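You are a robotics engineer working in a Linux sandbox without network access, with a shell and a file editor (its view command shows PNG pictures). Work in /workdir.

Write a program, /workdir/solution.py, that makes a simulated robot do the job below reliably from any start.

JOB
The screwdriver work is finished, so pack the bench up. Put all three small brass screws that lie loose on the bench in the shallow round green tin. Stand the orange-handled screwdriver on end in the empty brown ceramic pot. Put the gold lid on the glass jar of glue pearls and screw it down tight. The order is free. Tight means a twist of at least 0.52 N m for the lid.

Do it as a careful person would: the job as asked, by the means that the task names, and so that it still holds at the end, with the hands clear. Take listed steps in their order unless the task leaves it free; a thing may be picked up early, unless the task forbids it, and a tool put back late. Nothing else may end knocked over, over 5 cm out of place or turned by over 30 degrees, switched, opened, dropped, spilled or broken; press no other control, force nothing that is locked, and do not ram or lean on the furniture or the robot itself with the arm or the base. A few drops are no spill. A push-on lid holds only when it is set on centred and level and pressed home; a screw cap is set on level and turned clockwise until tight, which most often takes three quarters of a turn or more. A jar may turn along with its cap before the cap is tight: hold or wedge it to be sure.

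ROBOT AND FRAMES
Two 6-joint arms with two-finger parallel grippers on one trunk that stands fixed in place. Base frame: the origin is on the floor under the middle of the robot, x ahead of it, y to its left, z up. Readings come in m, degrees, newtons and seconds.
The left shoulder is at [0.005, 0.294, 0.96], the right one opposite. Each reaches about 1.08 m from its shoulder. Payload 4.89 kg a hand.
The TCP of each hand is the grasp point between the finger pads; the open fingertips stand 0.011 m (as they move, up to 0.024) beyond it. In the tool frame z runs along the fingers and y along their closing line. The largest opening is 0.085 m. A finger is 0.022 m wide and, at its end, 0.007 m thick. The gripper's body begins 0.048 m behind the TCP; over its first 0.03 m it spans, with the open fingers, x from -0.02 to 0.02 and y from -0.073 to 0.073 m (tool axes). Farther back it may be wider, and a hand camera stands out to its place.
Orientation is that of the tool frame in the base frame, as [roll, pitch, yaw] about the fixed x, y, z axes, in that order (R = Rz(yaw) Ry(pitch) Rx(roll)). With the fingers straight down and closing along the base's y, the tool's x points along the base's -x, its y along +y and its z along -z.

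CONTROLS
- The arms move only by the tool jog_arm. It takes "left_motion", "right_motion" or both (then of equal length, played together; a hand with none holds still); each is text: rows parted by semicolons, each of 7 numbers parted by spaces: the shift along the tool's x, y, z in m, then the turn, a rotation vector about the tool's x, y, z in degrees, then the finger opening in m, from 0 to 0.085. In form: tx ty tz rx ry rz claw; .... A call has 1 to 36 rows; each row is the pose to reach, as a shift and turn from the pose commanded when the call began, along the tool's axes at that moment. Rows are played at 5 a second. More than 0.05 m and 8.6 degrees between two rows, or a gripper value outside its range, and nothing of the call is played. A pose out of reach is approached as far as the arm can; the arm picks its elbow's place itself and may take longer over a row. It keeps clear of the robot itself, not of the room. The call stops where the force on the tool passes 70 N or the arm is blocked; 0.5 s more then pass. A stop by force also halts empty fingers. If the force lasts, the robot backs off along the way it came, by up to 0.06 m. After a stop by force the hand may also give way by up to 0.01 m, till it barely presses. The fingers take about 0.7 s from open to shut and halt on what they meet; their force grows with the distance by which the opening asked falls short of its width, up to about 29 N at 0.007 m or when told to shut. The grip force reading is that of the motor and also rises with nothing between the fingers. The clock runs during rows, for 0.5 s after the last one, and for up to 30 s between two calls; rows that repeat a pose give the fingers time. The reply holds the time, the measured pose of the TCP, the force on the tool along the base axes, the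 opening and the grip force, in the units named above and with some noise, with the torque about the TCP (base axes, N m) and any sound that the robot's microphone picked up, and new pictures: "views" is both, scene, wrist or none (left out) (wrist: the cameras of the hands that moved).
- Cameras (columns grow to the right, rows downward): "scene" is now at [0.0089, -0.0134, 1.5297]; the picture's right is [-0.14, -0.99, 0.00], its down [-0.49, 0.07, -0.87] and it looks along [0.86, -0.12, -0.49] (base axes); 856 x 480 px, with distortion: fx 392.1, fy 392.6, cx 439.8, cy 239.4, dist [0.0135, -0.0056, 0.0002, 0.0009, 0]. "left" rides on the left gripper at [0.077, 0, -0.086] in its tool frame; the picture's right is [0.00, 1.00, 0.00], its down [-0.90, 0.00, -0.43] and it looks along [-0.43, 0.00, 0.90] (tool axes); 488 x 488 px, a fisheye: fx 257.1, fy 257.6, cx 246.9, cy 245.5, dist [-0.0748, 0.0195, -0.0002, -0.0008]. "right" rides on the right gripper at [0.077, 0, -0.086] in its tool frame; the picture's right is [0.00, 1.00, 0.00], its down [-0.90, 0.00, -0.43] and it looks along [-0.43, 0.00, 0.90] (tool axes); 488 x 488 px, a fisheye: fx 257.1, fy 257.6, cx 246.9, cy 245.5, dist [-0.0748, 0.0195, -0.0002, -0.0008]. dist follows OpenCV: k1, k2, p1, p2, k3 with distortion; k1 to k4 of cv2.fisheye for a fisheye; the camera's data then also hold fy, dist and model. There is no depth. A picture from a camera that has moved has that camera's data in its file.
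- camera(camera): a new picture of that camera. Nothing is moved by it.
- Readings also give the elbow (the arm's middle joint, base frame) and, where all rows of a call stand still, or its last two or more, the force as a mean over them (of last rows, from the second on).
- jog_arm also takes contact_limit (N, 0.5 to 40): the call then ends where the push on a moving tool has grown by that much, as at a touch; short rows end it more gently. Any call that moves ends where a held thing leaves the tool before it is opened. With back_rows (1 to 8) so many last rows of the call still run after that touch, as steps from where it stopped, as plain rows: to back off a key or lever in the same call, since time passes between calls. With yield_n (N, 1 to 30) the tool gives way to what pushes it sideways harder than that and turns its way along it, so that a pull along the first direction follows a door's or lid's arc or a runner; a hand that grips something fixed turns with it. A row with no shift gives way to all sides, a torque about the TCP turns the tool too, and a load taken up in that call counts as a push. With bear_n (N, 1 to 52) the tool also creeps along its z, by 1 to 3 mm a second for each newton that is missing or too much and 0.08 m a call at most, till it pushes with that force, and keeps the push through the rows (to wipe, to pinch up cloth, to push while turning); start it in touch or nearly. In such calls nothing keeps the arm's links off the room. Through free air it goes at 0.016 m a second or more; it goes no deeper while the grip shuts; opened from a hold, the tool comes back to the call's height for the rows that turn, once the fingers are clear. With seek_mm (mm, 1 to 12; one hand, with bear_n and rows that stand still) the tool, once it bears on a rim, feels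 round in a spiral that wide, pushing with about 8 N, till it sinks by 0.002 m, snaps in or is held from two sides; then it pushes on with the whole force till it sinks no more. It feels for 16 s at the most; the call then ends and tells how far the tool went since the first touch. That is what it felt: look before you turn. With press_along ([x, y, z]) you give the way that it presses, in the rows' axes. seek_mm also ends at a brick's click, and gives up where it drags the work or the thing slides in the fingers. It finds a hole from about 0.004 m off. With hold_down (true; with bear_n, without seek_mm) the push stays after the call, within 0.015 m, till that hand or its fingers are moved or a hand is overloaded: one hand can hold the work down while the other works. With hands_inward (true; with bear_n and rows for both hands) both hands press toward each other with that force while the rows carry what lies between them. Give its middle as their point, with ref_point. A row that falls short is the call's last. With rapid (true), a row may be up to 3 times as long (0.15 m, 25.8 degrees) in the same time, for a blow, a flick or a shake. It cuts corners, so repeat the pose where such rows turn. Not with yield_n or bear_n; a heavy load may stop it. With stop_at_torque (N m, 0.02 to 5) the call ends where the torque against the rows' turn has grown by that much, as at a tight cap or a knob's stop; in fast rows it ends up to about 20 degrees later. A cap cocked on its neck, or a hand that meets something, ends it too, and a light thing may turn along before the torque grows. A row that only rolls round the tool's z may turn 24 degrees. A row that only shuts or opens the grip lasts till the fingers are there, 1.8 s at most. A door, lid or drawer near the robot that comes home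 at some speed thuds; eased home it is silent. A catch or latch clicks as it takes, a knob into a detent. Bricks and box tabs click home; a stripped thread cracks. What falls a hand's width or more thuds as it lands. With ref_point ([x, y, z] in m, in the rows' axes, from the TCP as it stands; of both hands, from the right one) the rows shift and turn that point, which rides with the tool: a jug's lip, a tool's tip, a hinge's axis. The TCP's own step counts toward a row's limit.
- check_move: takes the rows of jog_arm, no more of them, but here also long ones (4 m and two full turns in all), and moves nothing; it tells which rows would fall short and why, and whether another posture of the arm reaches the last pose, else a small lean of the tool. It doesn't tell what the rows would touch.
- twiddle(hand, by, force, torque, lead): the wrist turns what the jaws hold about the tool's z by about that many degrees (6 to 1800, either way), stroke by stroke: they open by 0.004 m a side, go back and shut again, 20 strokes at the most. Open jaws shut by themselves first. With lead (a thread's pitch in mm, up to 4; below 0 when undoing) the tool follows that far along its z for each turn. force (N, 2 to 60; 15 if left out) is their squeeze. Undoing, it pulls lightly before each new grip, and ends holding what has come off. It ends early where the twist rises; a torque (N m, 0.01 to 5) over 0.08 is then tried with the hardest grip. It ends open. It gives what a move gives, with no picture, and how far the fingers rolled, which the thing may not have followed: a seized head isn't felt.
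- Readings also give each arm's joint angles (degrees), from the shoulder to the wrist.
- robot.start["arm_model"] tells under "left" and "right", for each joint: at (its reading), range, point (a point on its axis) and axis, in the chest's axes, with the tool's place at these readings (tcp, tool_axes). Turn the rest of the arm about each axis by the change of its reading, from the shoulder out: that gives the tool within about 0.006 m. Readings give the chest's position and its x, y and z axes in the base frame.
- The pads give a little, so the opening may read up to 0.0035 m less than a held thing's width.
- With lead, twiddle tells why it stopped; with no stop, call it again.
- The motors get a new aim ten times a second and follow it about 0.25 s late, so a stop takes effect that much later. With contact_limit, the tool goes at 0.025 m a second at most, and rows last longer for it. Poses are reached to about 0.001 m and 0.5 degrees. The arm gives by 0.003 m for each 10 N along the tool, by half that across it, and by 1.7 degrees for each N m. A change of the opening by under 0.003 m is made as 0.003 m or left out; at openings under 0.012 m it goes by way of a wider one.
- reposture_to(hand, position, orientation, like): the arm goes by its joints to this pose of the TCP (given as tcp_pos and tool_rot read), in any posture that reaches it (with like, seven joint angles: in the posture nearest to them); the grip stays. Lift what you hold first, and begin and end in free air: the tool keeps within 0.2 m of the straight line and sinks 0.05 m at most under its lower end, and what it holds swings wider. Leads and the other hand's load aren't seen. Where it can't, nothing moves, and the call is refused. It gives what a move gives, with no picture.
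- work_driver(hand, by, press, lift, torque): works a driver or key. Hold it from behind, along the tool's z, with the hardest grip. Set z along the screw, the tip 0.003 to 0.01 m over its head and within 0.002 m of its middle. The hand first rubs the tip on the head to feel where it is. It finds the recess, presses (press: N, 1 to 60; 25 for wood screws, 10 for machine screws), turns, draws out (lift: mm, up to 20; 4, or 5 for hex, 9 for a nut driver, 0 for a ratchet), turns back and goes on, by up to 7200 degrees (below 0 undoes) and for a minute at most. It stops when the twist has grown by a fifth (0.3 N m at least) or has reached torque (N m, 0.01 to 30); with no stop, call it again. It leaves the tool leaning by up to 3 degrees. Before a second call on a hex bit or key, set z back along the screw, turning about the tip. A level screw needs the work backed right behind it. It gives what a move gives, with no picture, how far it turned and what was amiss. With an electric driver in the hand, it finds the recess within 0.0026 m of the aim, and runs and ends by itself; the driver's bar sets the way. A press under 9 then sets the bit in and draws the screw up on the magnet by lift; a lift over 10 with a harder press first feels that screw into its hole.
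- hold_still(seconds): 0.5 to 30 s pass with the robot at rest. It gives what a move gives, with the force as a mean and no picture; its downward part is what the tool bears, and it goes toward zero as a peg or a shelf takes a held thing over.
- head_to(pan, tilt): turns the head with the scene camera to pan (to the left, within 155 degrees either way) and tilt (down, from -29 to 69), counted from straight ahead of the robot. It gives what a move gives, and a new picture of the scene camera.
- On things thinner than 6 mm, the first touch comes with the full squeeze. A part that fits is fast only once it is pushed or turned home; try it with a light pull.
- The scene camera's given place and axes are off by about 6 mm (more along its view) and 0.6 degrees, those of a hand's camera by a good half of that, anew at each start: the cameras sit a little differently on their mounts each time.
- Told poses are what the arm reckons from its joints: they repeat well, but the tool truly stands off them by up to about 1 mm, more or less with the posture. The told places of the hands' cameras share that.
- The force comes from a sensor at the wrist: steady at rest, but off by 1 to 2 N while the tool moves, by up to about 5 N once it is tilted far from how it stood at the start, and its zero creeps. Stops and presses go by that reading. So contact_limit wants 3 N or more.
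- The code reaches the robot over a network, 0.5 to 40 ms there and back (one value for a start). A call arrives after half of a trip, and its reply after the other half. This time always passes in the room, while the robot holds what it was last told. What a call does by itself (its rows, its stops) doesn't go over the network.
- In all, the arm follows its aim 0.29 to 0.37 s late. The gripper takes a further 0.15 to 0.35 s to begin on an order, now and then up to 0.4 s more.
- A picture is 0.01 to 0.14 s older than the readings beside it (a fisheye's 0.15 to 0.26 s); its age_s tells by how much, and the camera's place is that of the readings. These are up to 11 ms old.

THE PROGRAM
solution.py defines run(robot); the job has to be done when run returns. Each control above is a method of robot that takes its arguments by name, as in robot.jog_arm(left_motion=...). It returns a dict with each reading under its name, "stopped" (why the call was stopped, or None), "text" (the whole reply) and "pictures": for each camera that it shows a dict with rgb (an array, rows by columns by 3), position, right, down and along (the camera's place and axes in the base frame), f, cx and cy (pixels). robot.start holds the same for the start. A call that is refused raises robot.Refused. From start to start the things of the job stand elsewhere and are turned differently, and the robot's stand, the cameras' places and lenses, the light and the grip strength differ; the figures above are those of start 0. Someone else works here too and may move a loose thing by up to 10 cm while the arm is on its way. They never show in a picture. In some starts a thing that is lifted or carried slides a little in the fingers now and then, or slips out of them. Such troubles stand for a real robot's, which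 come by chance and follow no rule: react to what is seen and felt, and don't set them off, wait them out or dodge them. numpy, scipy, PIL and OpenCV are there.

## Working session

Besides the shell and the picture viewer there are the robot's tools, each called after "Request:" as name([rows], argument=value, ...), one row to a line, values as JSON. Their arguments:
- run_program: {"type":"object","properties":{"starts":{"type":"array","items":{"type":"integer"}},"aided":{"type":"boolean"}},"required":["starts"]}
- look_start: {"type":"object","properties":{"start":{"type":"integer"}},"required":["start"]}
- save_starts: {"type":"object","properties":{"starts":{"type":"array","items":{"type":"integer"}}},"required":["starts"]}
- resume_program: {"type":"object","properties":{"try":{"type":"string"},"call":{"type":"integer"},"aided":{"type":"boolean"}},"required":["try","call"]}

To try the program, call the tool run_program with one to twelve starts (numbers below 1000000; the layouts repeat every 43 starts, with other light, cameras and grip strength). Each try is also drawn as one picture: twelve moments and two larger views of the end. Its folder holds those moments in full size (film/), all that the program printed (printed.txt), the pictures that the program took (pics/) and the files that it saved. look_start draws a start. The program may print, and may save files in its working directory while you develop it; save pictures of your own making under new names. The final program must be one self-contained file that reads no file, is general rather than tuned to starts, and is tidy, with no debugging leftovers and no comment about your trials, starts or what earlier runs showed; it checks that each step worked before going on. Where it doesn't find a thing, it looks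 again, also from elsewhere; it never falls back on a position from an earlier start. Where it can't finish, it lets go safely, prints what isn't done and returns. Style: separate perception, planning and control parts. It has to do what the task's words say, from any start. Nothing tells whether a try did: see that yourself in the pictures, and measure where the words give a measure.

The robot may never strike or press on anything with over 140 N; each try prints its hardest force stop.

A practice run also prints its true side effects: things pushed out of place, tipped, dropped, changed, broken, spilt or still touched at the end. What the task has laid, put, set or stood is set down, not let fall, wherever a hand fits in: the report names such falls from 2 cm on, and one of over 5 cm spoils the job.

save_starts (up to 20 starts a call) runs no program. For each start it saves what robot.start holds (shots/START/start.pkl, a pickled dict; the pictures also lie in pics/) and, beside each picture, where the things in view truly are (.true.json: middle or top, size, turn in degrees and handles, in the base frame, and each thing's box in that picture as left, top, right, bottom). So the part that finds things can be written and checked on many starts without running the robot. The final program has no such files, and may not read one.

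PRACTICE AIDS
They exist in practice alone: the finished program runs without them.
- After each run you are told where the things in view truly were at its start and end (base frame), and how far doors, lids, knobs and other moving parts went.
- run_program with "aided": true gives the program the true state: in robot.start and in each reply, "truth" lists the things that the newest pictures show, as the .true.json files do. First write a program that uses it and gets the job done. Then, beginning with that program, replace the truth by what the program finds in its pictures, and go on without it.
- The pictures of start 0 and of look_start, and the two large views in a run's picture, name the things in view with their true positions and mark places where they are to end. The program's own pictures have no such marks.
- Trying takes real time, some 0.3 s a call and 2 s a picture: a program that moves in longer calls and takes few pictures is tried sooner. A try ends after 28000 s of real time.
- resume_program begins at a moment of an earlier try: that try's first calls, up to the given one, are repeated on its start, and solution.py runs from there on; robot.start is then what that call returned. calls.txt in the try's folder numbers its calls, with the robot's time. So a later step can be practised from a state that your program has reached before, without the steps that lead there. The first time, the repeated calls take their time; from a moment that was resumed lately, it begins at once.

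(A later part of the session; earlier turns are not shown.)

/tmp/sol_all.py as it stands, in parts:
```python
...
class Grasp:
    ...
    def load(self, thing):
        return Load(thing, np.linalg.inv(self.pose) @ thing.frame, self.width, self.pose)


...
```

```bash
cd /workdir && cut -c1-230 runs/014_start1/trace.txt
```

```text
recover cpu 0
survey cpu 0
    1 4s r jog 15  (0.4163 -0.6157 0.3203 h0 l0 r0) w0.0851 [0.0, 0.0, 0.0] Tz -0.01 
    2 8s l jog 17  (0.7468 0.3319 0.1841 h-30 l0 r0) w0.0851 [0.3, 0.8, 0.8] Tz 0.01 
    3 camera left pic 0
    4 12s l jog 15  (0.8340 0.1977 0.1828 h-110 l0 r0) w0.0851 [0.2, -0.1, 0.6] Tz 0.01 
    5 camera left pic 1
    6 17s l jog 22  (0.7519 0.1766 0.1848 h20 l0 r0) w0.0851 [0.7, 0.0, 0.6] Tz 0.02 
    7 camera left pic 2
    8 22s l jog 17  (0.8401 0.0936 0.1696 h110 l-12 r0) w0.0851 [0.4, 1.7, 0.5] Tz -0.03 
    9 camera left pic 3
    10 27s l jog 23  (0.4168 0.6152 0.3180 h0 l0 r0) w0.0851 [0.5, -0.3, 0.3] Tz 0.01 
    11 30s r jog 14  (0.7473 -0.4817 0.1840 h30 l0 r0) w0.0851 [-0.1, -0.3, 0.3] Tz 0.01 
    12 camera right pic 4
    13 34s r jog 15  (0.8335 -0.3574 0.1840 h110 l0 r0) w0.0851 [-0.2, -0.4, 0.4] Tz 0.0 
    14 camera right pic 5
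    15 40s r jog 22  (0.7520 -0.3269 0.1843 h-20 l0 r0) w0.0851 [0.2, 0.2, 0.2] Tz 0.0 
    16 camera right pic 6
    17 44s r jog 16  (0.8336 -0.2721 0.1838 h-110 l0 r0) w0.0851 [0.0, -0.3, 0.0] Tz 0.0 
    18 camera right pic 7
    19 49s r jog 24  (0.7472 -0.0321 0.1849 h30 l0 r0) w0.0851 [0.0, -0.4, -0.1] Tz 0.0 
    20 camera right pic 8
    21 54s r jog 23  (0.4174 -0.6164 0.3201 h0 l0 r0) w0.0851 [0.2, 0.2, -0.3] Tz 0.0 
find_things cpu 5
  -> level 0.9352 edge 0.622
     tin (0.6858 -0.3084 h0) fit 0.79 err (1 -0) z0.010 yaw-87 tilt0
     pot (0.8237 -0.1409 h0) fit 0.94 err (1 1) z0.042 yaw+25 tilt0
     jar (0.8272 0.1543 h0) fit 0.75 err (-1 1) z0.054 yaw-88 tilt0
     lid (0.7691 0.2514 h0) fit 0.74 err (-1 1) z0.007 yaw+90 tilt0
     screwdriver (0.7115 0.0715 h-71) fit 0.52 err (-2 2) z0.015 yaw-0 tilt0
     screw (0.8350 -0.2720 h-131) fit 0.71 err (0 0) z0.005 yaw+1 tilt0
     screw (0.8390 0.0400 h-15) fit 0.65 err (1 2) z0.005 yaw+2 tilt0
     screw (0.8035 -0.3975 h0) fit 0.43 err (3 2) z0.005 yaw+2 tilt0
     screw (0.8470 0.0130 h164) fit 0.38 err (9 -25) z0.005 yaw-177 tilt0
     screw (0.9160 -0.5960 h-85) fit 0.28 err (116 -197) z0.005 yaw-83 tilt0
pack_screws cpu 28
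inspect tin cpu 28
    22 84s r jog 18  (0.7639 -0.3087 0.1146 h0 l0 r0) w0.0851 [0.5, -0.2, -0.3] Tz 0.02 
    23 camera right pic 9
relocate tin cpu 29
  -> tin (0.6860 -0.3075 h0) fit 0.89 err (1 0) z0.010 yaw-87 tilt0
pick screw cpu 29
transfer screw cpu 29
  -> right (0.8330 -0.2743 0.0239 h49 l0 r0) o0.024 cost 0.2
    24 88s r jog 13  (0.8330 -0.2744 0.0838 h49 l0 r0) w0.0244 [0.1, 0.2, 0.4] Tz 0.02 
    25 camera right pic 10
relocate screw cpu 31
  -> screw (0.8350 -0.2720 h-131) fit 0.95 err (0 0) z0.005 yaw+1 tilt0
transfer screw cpu 31
  -> right (0.8330 -0.2743 0.0239 h49 l0 r0) o0.024 cost 0.0
    26 91s r jog 4  (0.8329 -0.2745 0.0840 h49 l0 r1) w0.0244 [0.5, -0.1, 0.3] Tz 0.0 
    27 96s r jog 23 c (0.8331 -0.2749 0.0238 h49 l0 r0) w0.0244 [0.5, -0.3, 1.1] Tz 0.01 stopped in row 23 (right hand): the force on the tool changed by as much as was asked; the commanded pose now lies on the row's line, as far 
    28 97s r jog 2  (0.8331 -0.2748 0.0249 h49 l0 r0) w0.0244 [0.5, 0.0, 0.0] Tz 0.02 
    29 99s r jog 3  (0.8331 -0.2748 0.0249 h49 l0 r0) w0.0104 [0.7, -0.1, 0.2] Tz 0.02 
    30 101s r jog 5  (0.8328 -0.2748 0.0531 h49 l0 r0) w0.0104 [0.2, -0.1, -0.4] Tz 0.02 
place cpu 32
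    31 103s r jog 9  (0.7433 -0.2913 0.0590 h20 l0 r0) w0.0104 [0.7, 0.1, 0.0] Tz 0.01 
    32 camera right pic 11
relocate tin cpu 32
  -> tin (0.6860 -0.3071 h0) fit 0.95 err (1 1) z0.010 yaw-87 tilt0
set_down cpu 32
    33 105s r jog 6  (0.6957 -0.3085 0.0588 h20 l0 r0) w0.0104 [0.6, 0.0, -0.1] Tz 0.0 
    34 106s r jog 2  (0.6958 -0.3083 0.0588 h20 l0 r0) w0.0104 [0.5, 0.5, -0.1] Tz 0.01 
    35 109s r jog 18 c (0.6959 -0.3083 0.0288 h20 l0 r0) w0.0104 [0.3, 0.2, 1.1] Tz 0.01 stopped in row 13 (right hand): the force on the tool changed by as much as was asked; the commanded pose now lies on the row's line, as far 
    36 110s r jog 2  (0.6960 -0.3083 0.0288 h20 l0 r0) w0.0104 [0.2, -0.1, 0.6] Tz 0.01 
    37 112s r jog 3  (0.6960 -0.3083 0.0288 h20 l0 r0) w0.0216 [0.6, 0.1, 0.1] Tz 0.01 
    38 114s r jog 9  (0.6968 -0.3083 0.0894 h20 l0 r0) w0.0221 [0.5, -0.1, -0.3] Tz 0.01 
inspect tin cpu 32
    39 118s r jog 8  (0.7523 -0.2684 0.1140 h30 l0 r0) w0.0851 [0.6, 0.0, 0.3] Tz 0.01 
    40 camera right pic 12
relocate tin cpu 33
  -> tin (0.6859 -0.3074 h0) fit 0.89 err (1 1) z0.010 yaw-87 tilt0
pick screw cpu 33
transfer screw cpu 33
  -> right (0.8380 0.0422 0.0259 h74 l16 r-5) o0.048 cost 2.5
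    41 123s r jog 15  (0.8279 0.0275 0.0843 h74 l16 r-5) w0.0484 [0.8, 0.0, -0.5] Tz 0.07 
    42 camera right pic 13
relocate screw cpu 35
  -> screw (0.8395 0.0365 h-10) fit 0.62 err (1 -1) z0.005 yaw+7 tilt0
transfer screw cpu 36
  -> right (0.8383 0.0386 0.0259 h79 l16 r-5) o0.048 cost 2.4
    43 128s r jog 4  (0.8303 0.0235 0.0828 h79 l16 r-5) w0.0484 [0.8, 0.2, -0.5] Tz 0.06 
    44 133s r jog 23 c (0.8383 0.0392 0.0254 h79 l16 r-5) w0.0484 [1.1, 0.1, 0.2] Tz 0.06 stopped in row 23 (right hand): the force on the tool changed by as much as was asked; the commanded pose now lies on the row's line, as far
    45 134s r jog 2  (0.8386 0.0381 0.0286 h79 l16 r-5) w0.0484 [0.7, 0.0, -0.7] Tz 0.04 
    46 136s r jog 3  (0.8386 0.0380 0.0286 h79 l16 r-5) w0.0000 [0.7, 0.1, -0.8] Tz 0.04 
    47 138s r jog 3  (0.8386 0.0380 0.0286 h79 l16 r-5) w0.0476 [0.7, 0.0, -0.7] Tz 0.04 
    48 140s r jog 6  (0.8301 0.0231 0.0862 h79 l16 r-5) w0.0476 [0.7, -0.2, -0.9] Tz 0.05 
!! pick the fingers shut to 0.0000 m, which is not the screw 
!! pack_screws the fingers shut to 0.0000 m, which is not the screw 
recover cpu 38
survey cpu 38
    49 146s r jog 28  (0.4170 -0.6162 0.3198 h0 l0 r0) w0.0476 [0.8, -0.2, -0.2] Tz 0.02 
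    50 150s l jog 16  (0.7659 0.3812 0.1841 h-30 l0 r0) w0.0851 [0.0, 0.6, 0.6] Tz 0.0 
    51 camera left pic 14
    52 154s l jog 15  (0.8538 0.2478 0.1838 h-110 l0 r0) w0.0851 [0.7, -0.4, 0.6] Tz 0.01 
    53 camera left pic 15
    54 160s l jog 22  (0.7726 0.2270 0.1849 h20 l0 r0) w0.0851 [1.2, -0.5, 0.8] Tz 0.0 
    55 camera left pic 16
    56 164s l jog 17  (0.8609 0.1430 0.1701 h110 l-12 r0) w0.0851 [0.1, 0.9, 0.9] Tz -0.01 
    57 camera left pic 17
    58 169s l jog 23  (0.4153 0.6152 0.3189 h0 l0 r0) w0.0851 [0.8, -0.4, 0.5] Tz 0.02 
    59 174s r jog 15  (0.7661 -0.4301 0.1846 h30 l0 r0) w0.0851 [0.5, 0.0, 0.0] Tz 0.01 
    60 camera right pic 18
    61 178s r jog 15  (0.8533 -0.3078 0.1842 h110 l0 r0) w0.0851 [0.4, -0.3, -0.3] Tz 0.01 
    62 camera right pic 19
    63 184s r jog 22  (0.7726 -0.2764 0.1850 h-20 l0 r0) w0.0851 [0.8, -0.3, -0.7] Tz 0.01 
    64 camera right pic 20
    65 188s r jog 18  (0.8413 -0.2167 0.1832 h-120 l0 r0) w0.0851 [0.1, -0.6, 0.2] Tz 0.0 
    66 camera right pic 21
    67 194s r jog 25  (0.7496 0.0069 0.1848 h30 l0 r0) w0.0851 [0.5, -0.5, 0.3] Tz 0.02 
    68 camera right pic 22
    69 200s r jog 24  (0.4170 -0.6153 0.3222 h0 l0 r0) w0.0851 [0.6, -0.2, -0.2] Tz 0.02 
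find_things cpu 42
  -> level 0.9352 edge 0.630
     tin (0.6869 -0.3082 h0) fit 0.81 err (2 -0) z0.010 yaw-87 tilt0
     pot (0.8238 -0.1417 h0) fit 0.94 err (1 0) z0.042 yaw+25 tilt0
     jar (0.8270 0.1543 h0) fit 0.77 err (-1 1) z0.054 yaw-88 tilt0
     lid (0.7691 0.2506 h0) fit 0.75 err (-1 1) z0.007 yaw+90 tilt0
     screwdriver (0.7140 0.0695 h-71) fit 0.46 err (1 -0) z0.015 yaw-1 tilt0
     screw (0.7780 0.0340 h-32) fit 0.67 err (0 -1) z0.004 yaw+7 tilt80
     screw (0.8045 -0.3975 h0) fit 0.57 err (4 2) z0.005 yaw+2 tilt0
     screw (0.9175 -0.5930 h-101) fit 0.29 err (117 -194) z0.005 yaw-100 tilt0
     screw (0.8475 0.0140 h161) fit 0.26 err (69 -21) z0.004 yaw-160 tilt80
     screw (0.8885 -0.2620 h90) fit 0.24 err (88 137) z0.005 yaw+93 tilt0
pack_screws cpu 64
inspect tin cpu 64
    70 226s r jog 18  (0.7644 -0.3086 0.1151 h0 l0 r0) w0.0851 [0.9, -0.7, -0.2] Tz 0.02 
    71 camera right pic 23
relocate tin cpu 65
  -> tin (0.6859 -0.3075 h0) fit 0.87 err (1 0) z0.010 yaw-87 tilt0
pick screw cpu 65
transfer screw cpu 65
  -> right (0.7805 0.0324 0.0239 h-32 l0 r0) o0.024 cost 0.2
    72 232s r jog 17  (0.7817 0.0326 0.0840 h-33 l0 r0) w0.0241 [0.1, -0.2, 0.0] Tz 0.02 
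    73 camera right pic 24
relocate screw cpu 67
  -> screw (0.7795 0.0340 h-30) fit 0.91 err (1 -1) z0.004 yaw+8 tilt80
transfer screw cpu 67
  -> right (0.7821 0.0325 0.0239 h-31 l0 r0) o0.024 cost 0.0
    74 236s r jog 4  (0.7815 0.0326 0.0842 h-30 l0 r0) w0.0241 [0.3, -0.3, -0.4] Tz 0.02 
    75 241s r jog 23 c (0.7822 0.0323 0.0240 h-31 l0 r0) w0.0241 [0.2, -0.3, 0.5] Tz 0.02 stopped in row 23 (right hand): the force on the tool changed by as much as was asked; the commanded pose now lies on the row's line, as far
    76 242s r jog 2  (0.7821 0.0321 0.0249 h-31 l0 r0) w0.0241 [0.4, -0.3, 0.2] Tz 0.03 
    77 243s r jog 3  (0.7821 0.0321 0.0249 h-31 l0 r0) w0.0104 [0.4, -0.4, 0.1] Tz 0.02 
    78 245s r jog 5  (0.7820 0.0324 0.0531 h-31 l0 r0) w0.0104 [0.3, -0.4, -0.8] Tz 0.02 
place cpu 69
    79 250s r jog 22  (0.7258 -0.3079 0.0591 h0 l0 r0) w0.0104 [0.6, -0.6, -0.4] Tz 0.02 
    80 camera right pic 25
relocate tin cpu 70
  -> tin (0.6862 -0.3076 h0) fit 0.95 err (1 0) z0.010 yaw-87 tilt0
set_down cpu 70
    81 252s r jog 6  (0.6766 -0.3077 0.0587 h0 l0 r0) w0.0104 [0.9, 0.2, -0.5] Tz 0.01 
    82 253s r jog 2  (0.6766 -0.3077 0.0587 h0 l0 r0) w0.0104 [0.6, -0.1, -0.4] Tz 0.02 
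    83 256s r jog 18 c (0.6761 -0.3071 0.0290 h0 l0 r0) w0.0104 [0.2, -0.4, 1.2] Tz 0.02 stopped in row 12 (right hand): the force on the tool changed by as much as was asked; the commanded pose now lies on the row's line, as far 
    84 257s r jog 2  (0.6762 -0.3071 0.0291 h0 l0 r0) w0.0104 [0.3, -0.3, 0.7] Tz 0.03 
    85 259s r jog 3  (0.6762 -0.3071 0.0291 h0 l0 r0) w0.0221 [0.5, -0.5, 0.2] Tz 0.03 
    86 261s r jog 9  (0.6756 -0.3071 0.0891 h0 l0 r0) w0.0221 [0.6, -0.2, -0.7] Tz 0.01 
inspect tin cpu 70
    87 265s r jog 9  (0.7590 -0.3344 0.1138 h-20 l0 r0) w0.0848 [0.1, -0.3, -0.2] Tz 0.03 
    88 camera right pic 26
relocate tin cpu 71
  -> tin (0.6861 -0.3077 h0) fit 0.86 err (1 0) z0.010 yaw-87 tilt0
pick screw cpu 71
transfer screw cpu 71
  -> right (0.8075 -0.3975 0.0239 h0 l0 r0) o0.024 cost 1.6
    89 271s r jog 9  (0.8075 -0.3978 0.0844 h0 l0 r0) w0.0244 [0.5, -0.3, 0.1] Tz 0.04 
    90 camera right pic 27
relocate screw cpu 74
  -> screw (0.8030 -0.3985 h1) fit 0.79 err (3 1) z0.005 yaw+4 tilt0
transfer screw cpu 74
  -> right (0.8060 -0.3984 0.0239 h2 l0 r0) o0.024 cost 1.5
    91 275s r jog 4  (0.8063 -0.3978 0.0836 h1 l0 r0) w0.0244 [0.5, -0.1, 0.2] Tz 0.03 
    92 280s r jog 23 c (0.8055 -0.3979 0.0240 h2 l0 r0) w0.0244 [0.5, -0.5, 1.1] Tz 0.02 stopped in row 23 (right hand): the force on the tool changed by as much as was asked; the commanded pose now lies on the row's line, as far 
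    93 282s r jog 2  (0.8055 -0.3981 0.0249 h2 l0 r0) w0.0244 [0.5, -0.2, 0.4] Tz 0.03 
    94 283s r jog 3  (0.8055 -0.3981 0.0249 h2 l0 r0) w0.0104 [0.1, -0.4, 0.2] Tz 0.02 
    95 285s r jog 5  (0.8055 -0.3981 0.0532 h2 l0 r0) w0.0104 [0.7, -0.3, -0.7] Tz 0.01 
place cpu 77
    96 288s r jog 10  (0.7260 -0.3075 0.0590 h0 l0 r0) w0.0104 [0.6, -0.5, -0.1] Tz 0.03 
    97 camera right pic 28
relocate tin cpu 78
  -> tin (0.6864 -0.3073 h0) fit 0.93 err (1 1) z0.010 yaw-87 tilt0
set_down cpu 78
    98 290s r jog 6  (0.6756 -0.3073 0.0585 h0 l0 r0) w0.0104 [0.8, -0.2, -0.3] Tz 0.02 
    99 291s r jog 2  (0.6757 -0.3073 0.0585 h0 l0 r0) w0.0104 [0.8, -0.1, -0.4] Tz 0.02 
    100 292s r jog 18 c (0.6764 -0.3073 0.0392 h0 l0 r0) w0.0104 [0.7, -0.2, 1.4] Tz 0.02 stopped in row 7 (right hand): the force on the tool changed by as much as was asked; the commanded pose now lies on the row's line, as far 
    101 294s r jog 2  (0.6764 -0.3073 0.0393 h0 l0 r0) w0.0104 [0.4, -0.3, 0.2] Tz 0.02 
    102 295s r jog 3  (0.6764 -0.3073 0.0394 h0 l0 r0) w0.0207 [0.4, -0.1, -0.1] Tz 0.02 
    103 298s r jog 9  (0.6764 -0.3074 0.0994 h0 l0 r0) w0.0207 [0.3, -0.1, -0.4] Tz 0.02 
inspect tin cpu 78
    104 301s r jog 9  (0.7628 -0.3214 0.1137 h-10 l0 r0) w0.0851 [0.2, -0.2, -0.5] Tz 0.02 
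    105 camera right pic 29
relocate tin cpu 79
  -> tin (0.6862 -0.3077 h0) fit 0.86 err (1 0) z0.010 yaw-87 tilt0
seal_jar cpu 79
    106 306s r jog 18  (0.4155 -0.6151 0.3199 h0 l0 r0) w0.0851 [0.6, -0.1, 0.0] Tz 0.03 
capping jar cpu 79
  -> right (0.8246 0.1500 0.0511 h-120 l-80 r0) t100/90 cost 0.2
pick lid cpu 79
transfer lid cpu 79
  -> left (0.7691 0.2506 0.0217 h-100 l0 r0) o0.080 cost 0.4
    107 312s l jog 21  (0.7688 0.2508 0.0820 h-100 l0 r0) w0.0804 [1.1, -1.0, 0.6] Tz 0.02 
    108 camera left pic 30
relocate lid cpu 80
  -> lid (0.7689 0.2509 h0) fit 0.81 err (-1 1) z0.007 yaw+90 tilt0
transfer lid cpu 80
  -> left (0.7689 0.2509 0.0217 h-100 l0 r0) o0.080 cost 0.2
    109 314s l jog 4  (0.7688 0.2508 0.0822 h-100 l0 r0) w0.0804 [1.4, -0.8, 0.8] Tz 0.01 
    110 319s l jog 22 c (0.7692 0.2505 0.0212 h-100 l0 r0) w0.0804 [0.5, -0.3, 0.7] Tz 0.02 
    111 320s l jog 2  (0.7694 0.2519 0.0214 h-100 l0 r0) w0.0804 [0.0, -0.4, 0.4] Tz 0.02 
    112 322s l jog 3  (0.7694 0.2518 0.0216 h-100 l0 r0) w0.0577 [-0.2, -0.3, 0.3] Tz 0.0 
    113 323s l jog 5  (0.7693 0.2517 0.0499 h-100 l0 r0) w0.0577 [0.5, -0.3, -0.5] Tz 0.0 
place cpu 80
    114 330s l jog 27  (0.8386 0.1223 0.1434 h-70 l0 r0) w0.0577 [-0.1, 0.6, 0.0] Tz 0.0 
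    115 camera left pic 31
relocate jar cpu 81
  -> jar (0.8282 0.1540 h0) fit 0.71 err (0 1) z0.054 yaw-88 tilt0
set_down cpu 81
    116 332s l jog 8  (0.8278 0.1551 0.1434 h-50 l0 r0) w0.0577 [0.6, 0.1, -0.2] Tz 0.0 
    117 333s l jog 2  (0.8278 0.1551 0.1434 h-50 l0 r0) w0.0577 [0.6, 0.2, -0.3] Tz 0.0 
    118 336s l jog 16 c (0.8276 0.1549 0.1209 h-50 l0 r0) w0.0577 [0.5, 0.8, 0.7] Tz 0.01 stopped in row 10 (left hand): the force on the tool changed by as much as was asked; the commanded pose now lies on the row's line, as far 
    119 336s l jog 2  (0.8276 0.1549 0.1209 h-50 l0 r0) w0.0577 [0.7, 0.8, 0.4] Tz 0.02 
    120 338s l jog 3  (0.8276 0.1548 0.1209 h-50 l0 r0) w0.0736 [1.0, 0.3, 0.4] Tz 0.01 
    121 341s l jog 9  (0.8277 0.1546 0.1817 h-50 l0 r0) w0.0736 [0.4, -0.3, -0.5] Tz -0.01 
capping jar cpu 81
  -> right (0.8257 0.1497 0.0511 h-120 l-80 r0) t100/90 cost 0.2
take_hold jar cpu 81
    122 346s l jog 22  (0.4146 0.6143 0.3189 h0 l0 r0) w0.0736 [0.7, -0.3, 0.6] Tz -0.01 
    123 350s r rep 1 hpol (0.5399 -0.4521 0.3521 h161 l-80 r0) w0.0851 [2.0, -0.4, -1.6] Tz -0.05 
    124 356s r jog 23  (0.7810 0.0736 0.0673 h-122 l-80 r-2) w0.0851 [1.1, -1.4, -3.8] Tz 0.3 
inspect jar cpu 81
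    125 363s l jog 22  (0.7913 0.0878 0.1803 h-120 l0 r0) w0.0851 [0.4, 1.0, 0.4] Tz 0.01 
    126 camera left pic 32
relocate jar cpu 83
  -> jar (0.8282 0.1548 h0) fit 0.83 err (0 1) z0.054 yaw-88 tilt0
    127 364s r jog 2  (0.7815 0.0736 0.0664 h-120 l-80 r1) w0.0851 [1.1, -1.5, -4.1] Tz 0.3 
    128 370s r jog 29 c (0.8255 0.1513 0.0510 h-119 l-80 r0) w0.0851 [1.6, -1.9, -3.7] Tz 0.39 
    129 372s r jog 3  (0.8256 0.1510 0.0512 h-120 l-80 r0) w0.0672 [1.1, -2.2, -3.7] Tz 0.32 
screw_down jar cpu 83
inspect jar cpu 83
    130 375s l jog 4  (0.7898 0.0880 0.1790 h-120 l0 r0) w0.0851 [0.2, 0.5, 0.3] Tz 0.01 
    131 camera left pic 33
relocate jar cpu 85
  -> jar (0.8272 0.1558 h0) fit 0.81 err (-1 1) z0.054 yaw-89 tilt0
    132 380s l jog 19  (0.7630 0.1430 0.2237 h-4 l0 r0) w0.0804 [0.1, -0.1, 0.2] Tz 0.0 
    133 385s l jog 18  (0.8270 0.1559 0.1792 h100 l0 r0) w0.0804 [0.7, 0.6, -0.1] Tz 0.01 
    134 386s l jog 2  (0.8269 0.1560 0.1791 h100 l0 r0) w0.0804 [0.9, 0.4, 0.2] Tz 0.01 
    135 391s l jog 22 c (0.8271 0.1554 0.1199 h100 l0 r0) w0.0804 [0.8, 0.6, 0.6] Tz 0.01 
    136 392s l jog 2  (0.8274 0.1556 0.1189 h100 l0 r0) w0.0804 [0.8, 0.5, 0.6] Tz 0.0 
    137 394s l jog 3  (0.8275 0.1559 0.1193 h100 l0 r0) w0.0577 [0.5, 0.3, 0.2] Tz 0.02 
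    138 400s l jog 30 bs (0.8279 0.1556 0.1184 h10 l0 r0) w0.0577 [2.4, -1.7, 5.3] Tz 0.06 
    139 402s l jog 3  (0.8279 0.1554 0.1182 h10 l0 r0) w0.0703 [0.0, 0.7, 0.2] Tz 0.01 
    140 406s l jog 15  (0.8268 0.1565 0.1169 h100 l0 r1) w0.0703 [1.0, 0.3, 0.0] Tz 0.0 
    141 407s l jog 2  (0.8267 0.1557 0.1190 h100 l0 r0) w0.0703 [0.5, 0.6, -0.4] Tz 0.01 
    142 409s l jog 3  (0.8272 0.1558 0.1195 h100 l0 r0) w0.0568 [1.2, 0.1, 0.4] Tz 0.01 
    143 416s l jog 30 bs (0.8277 0.1552 0.1184 h10 l0 r0) w0.0568 [2.7, -2.2, 5.1] Tz 0.06 
    144 418s l jog 3  (0.8279 0.1551 0.1184 h10 l0 r0) w0.0700 [-0.2, 0.1, 0.7] Tz 0.01 
    145 421s l jog 15  (0.8263 0.1564 0.1160 h100 l0 r0) w0.0700 [0.3, 0.0, -0.4] Tz 0.0 
    146 422s l jog 2  (0.8271 0.1554 0.1192 h100 l0 r0) w0.0700 [0.1, 0.5, -0.2] Tz -0.01 
    147 424s l jog 3  (0.8273 0.1559 0.1193 h100 l0 r0) w0.0577 [0.5, -0.1, -0.4] Tz -0.01 
    148 430s l jog 30 bs (0.8275 0.1553 0.1187 h33 l0 r0) w0.0577 [-0.1, 0.6, 1.1] Tz -0.28 stopped in row 24 (left hand): the torque grew by the amount asked; the commanded pose is now the measured one
    149 432s l jog 3  (0.8275 0.1552 0.1187 h34 l0 r0) w0.0703 [0.0, 0.7, 0.1] Tz 0.01 
    150 434s l jog 12  (0.8274 0.1562 0.1190 h100 l0 r0) w0.0703 [0.1, 0.7, 0.0] Tz 0.0 
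    151 436s l jog 2  (0.8273 0.1562 0.1189 h100 l0 r0) w0.0703 [0.2, 0.7, 0.1] Tz 0.0 
    152 438s l jog 3  (0.8273 0.1559 0.1190 h100 l0 r0) w0.0563 [-1.6, 0.2, 0.2] Tz 0.01 
wrench cpu 86
    153 439s l jog 3  (0.8273 0.1559 0.1190 h98 l0 r0) w0.0563 [0.0, -0.1, 0.7] Tz 0.33 
    154 440s l jog 3  (0.8273 0.1558 0.1190 h97 l0 r0) w0.0563 [-0.1, 0.4, -0.6] Tz 0.39 
    155 442s l jog 3  (0.8271 0.1559 0.1190 h95 l0 r0) w0.0563 [1.3, 0.4, 1.3] Tz 0.45 
    156 443s l jog 3  (0.8272 0.1559 0.1190 h93 l0 r0) w0.0563 [0.8, 0.1, 0.0] Tz 0.52 
    157 444s l jog 3  (0.8273 0.1559 0.1190 h91 l0 r0) w0.0563 [1.3, 0.4, -0.3] Tz 0.59 
    158 445s l jog 3  (0.8273 0.1558 0.1189 h89 l0 r0) w0.0563 [0.9, 0.3, -0.1] Tz 0.68 
    159 446s l jog 3  (0.8274 0.1558 0.1189 h87 l0 r0) w0.0563 [0.2, -0.3, 0.8] Tz 0.74 
  -> 0.73
    160 448s l jog 3  (0.8271 0.1559 0.1190 h86 l0 r0) w0.0708 [-0.1, 1.1, -0.1] Tz -0.01 
    161 450s l jog 6  (0.8276 0.1556 0.1790 h86 l0 r0) w0.0708 [0.0, 0.6, -0.8] Tz 0.0 
    162 452s r jog 3  (0.8252 0.1510 0.0512 h-120 l-80 r0) w0.0851 [1.4, -1.6, -4.3] Tz 0.34 
    163 455s r jog 13  (0.7807 0.0744 0.0671 h-120 l-80 r0) w0.0851 [1.4, -1.3, -4.3] Tz 0.31 
    164 460s l jog 22  (0.4155 0.6152 0.3205 h0 l0 r0) w0.0708 [0.4, -0.1, 0.1] Tz 0.01 
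    165 465s r jog 23  (0.5397 -0.4517 0.3516 h159 l-80 r-2) w0.0851 [2.2, 0.0, -1.9] Tz -0.12 
    166 469s r rep 1 hpol (0.4171 -0.6165 0.3201 h0 l0 r0) w0.0851 [0.7, -0.2, -0.6] Tz 0.01 
stand_driver cpu 86
pick screwdriver cpu 86
transfer screwdriver cpu 86
  -> left (0.7136 0.0707 0.0281 h-72 l-25 r0) o0.055 cost 0.3
    167 475s l jog 23  (0.7243 0.0468 0.0849 h-71 l-25 r0) w0.0549 [1.0, -1.1, 0.6] Tz 0.04 
    168 camera left pic 34
relocate screwdriver cpu 86
  -> screwdriver (0.7105 0.0745 h-70) fit 0.84 err (-3 5) z0.015 yaw+0 tilt0
transfer screwdriver cpu 90
  -> left (0.7101 0.0757 0.0281 h-71 l-25 r0) o0.055 cost 0.0
    169 480s l jog 4  (0.7181 0.0522 0.0825 h-71 l-25 r0) w0.0549 [0.7, -1.5, -0.2] Tz 0.03 
    170 486s l jog 22 c (0.7101 0.0748 0.0284 h-71 l-25 r0) w0.0549 [0.0, -0.8, 0.4] Tz 0.01 
    171 486s l jog 2  (0.7100 0.0758 0.0278 h-71 l-25 r0) w0.0549 [0.3, -0.8, 0.0] Tz 0.02 
    172 488s l jog 3  (0.7099 0.0761 0.0279 h-71 l-25 r0) w0.0272 [-0.2, -1.2, 2.1] Tz 0.0 
    173 490s l jog 5  (0.7132 0.0651 0.0533 h-71 l-25 r0) w0.0272 [0.2, -1.1, -1.1] Tz -0.01 
place cpu 90
    174 498s l jog 32  (0.8237 -0.1516 0.2005 h-90 l65 r0) w0.0272 [0.6, 1.4, 0.0] Tz -0.03 
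    175 camera left pic 35
relocate pot cpu 90
  -> pot (0.8224 -0.1393 h0) fit 0.79 err (-1 3) z0.042 yaw+25 tilt0
set_down cpu 90
    176 500s l jog 5  (0.8226 -0.1269 0.2024 h-90 l65 r0) w0.0272 [0.5, 1.1, -0.2] Tz -0.02 
    177 500s l jog 2  (0.8229 -0.1269 0.2012 h-90 l65 r0) w0.0272 [0.3, 1.1, 0.3] Tz 0.0 
    178 508s l jog 33 c (0.8223 -0.1273 0.0993 h-90 l65 r0) w0.0272 [1.2, 0.8, 1.8] Tz -0.04 stopped in row 32 (left hand): the force on the tool changed by as much as was asked; the commanded pose now lies on the row's line, as f
    179 508s l jog 2  (0.8223 -0.1272 0.0993 h-90 l65 r0) w0.0272 [1.1, 0.7, 1.6] Tz -0.06 
    180 510s l jog 3  (0.8223 -0.1275 0.0996 h-90 l65 r0) w0.0395 [1.1, 0.1, 2.8] Tz -0.03 
    181 513s l jog 9  (0.8225 -0.0732 0.1244 h-90 l65 r0) w0.0400 [0.5, 0.6, 1.4] Tz -0.03 
    182 514s l jog 3  (0.8225 -0.0732 0.1253 h-90 l65 r0) w0.0851 [0.4, 0.6, 0.9] Tz -0.04 
    183 516s l jog 4  (0.8219 -0.0454 0.1377 h-90 l65 r0) w0.0851 [0.7, 0.9, 1.0] Tz -0.05 
    184 camera left pic 36
recover cpu 90
    185 522s l jog 26  (0.4151 0.6149 0.3209 h0 l0 r0) w0.0851 [-0.1, 0.3, 0.3] Tz 0.01 
```

View /workdir/runs/014_start1/film.png

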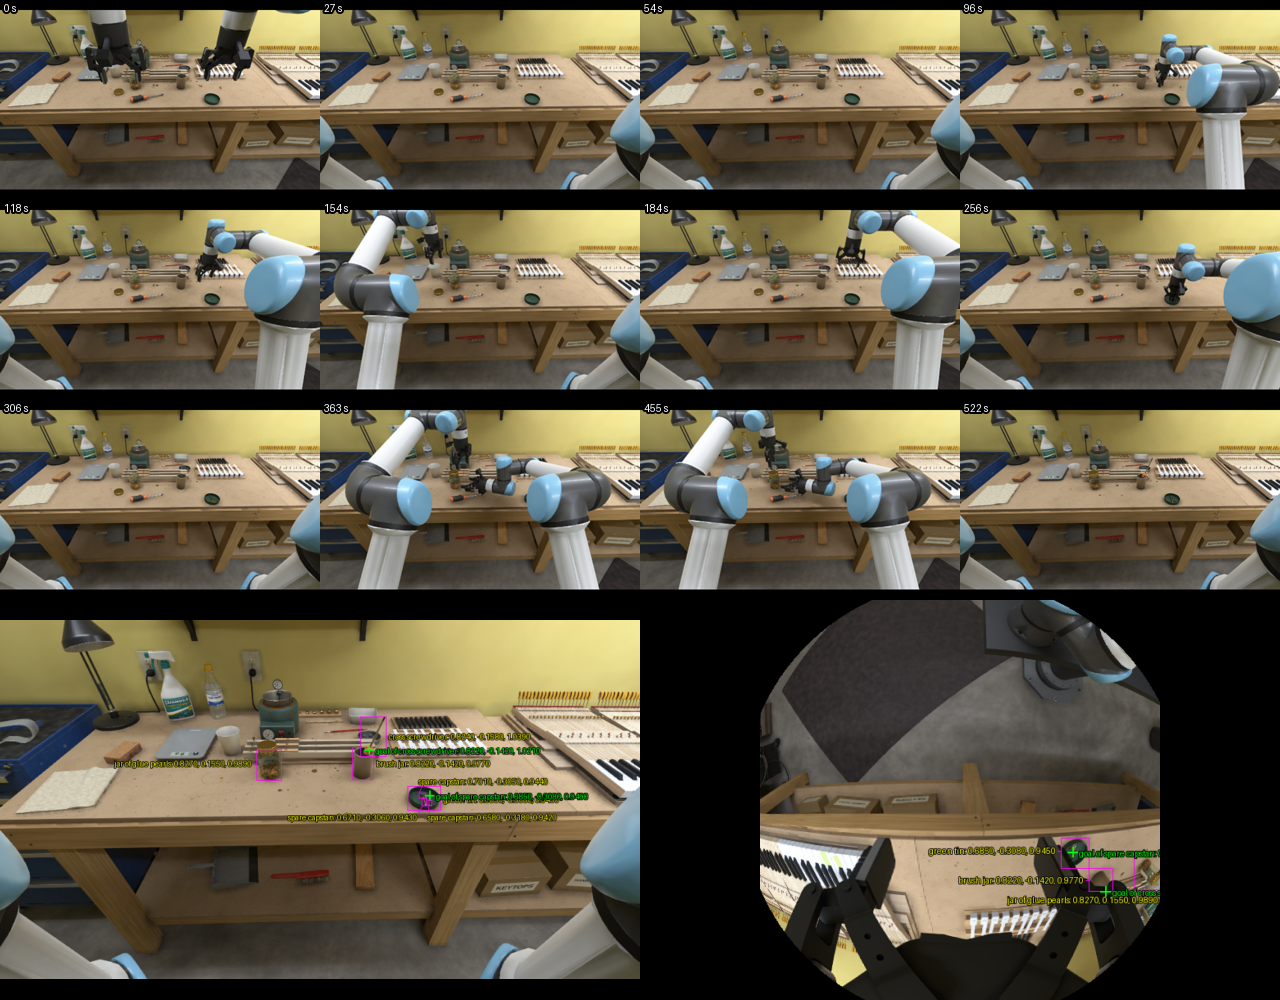

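```bash
cd /workdir && cat > dev/pics.py <<'E'
import sys,pickle,cv2,numpy as np
run=sys.argv[1]; cols=int(sys.argv[2]); L=pickle.load(open(f'/workdir/runs/{run}/log.pkl','rb'))['log']; ims=[]
for a in sys.argv[3:]:
    k,*crop=a.split(':'); n,side,r,_=L[int(k)]; im=r['pictures'][side]['rgb'][...,::-1].copy()
    if crop:
        x,y,h=map(int,crop[0].split(',')); im=cv2.resize(im[max(y-h,0):y+h,max(x-h,0):x+h],(488,488),interpolation=cv2.INTER_CUBIC)
    cv2.putText(im,k,(5,20),0,0.6,(0,255,255),2); ims.append(im)
while len(ims)%cols: ims.append(ims[0]*0)
cv2.imwrite('/workdir/dev/v.png',np.vstack([np.hstack(ims[i:i+cols]) for i in range(0,len(ims),cols)]))
E
python3 dev/pics.py 014_start1 3 10:247,245,60 11 13:247,245,80 29:247,130,80 31 35
```

```text
(no output)
```

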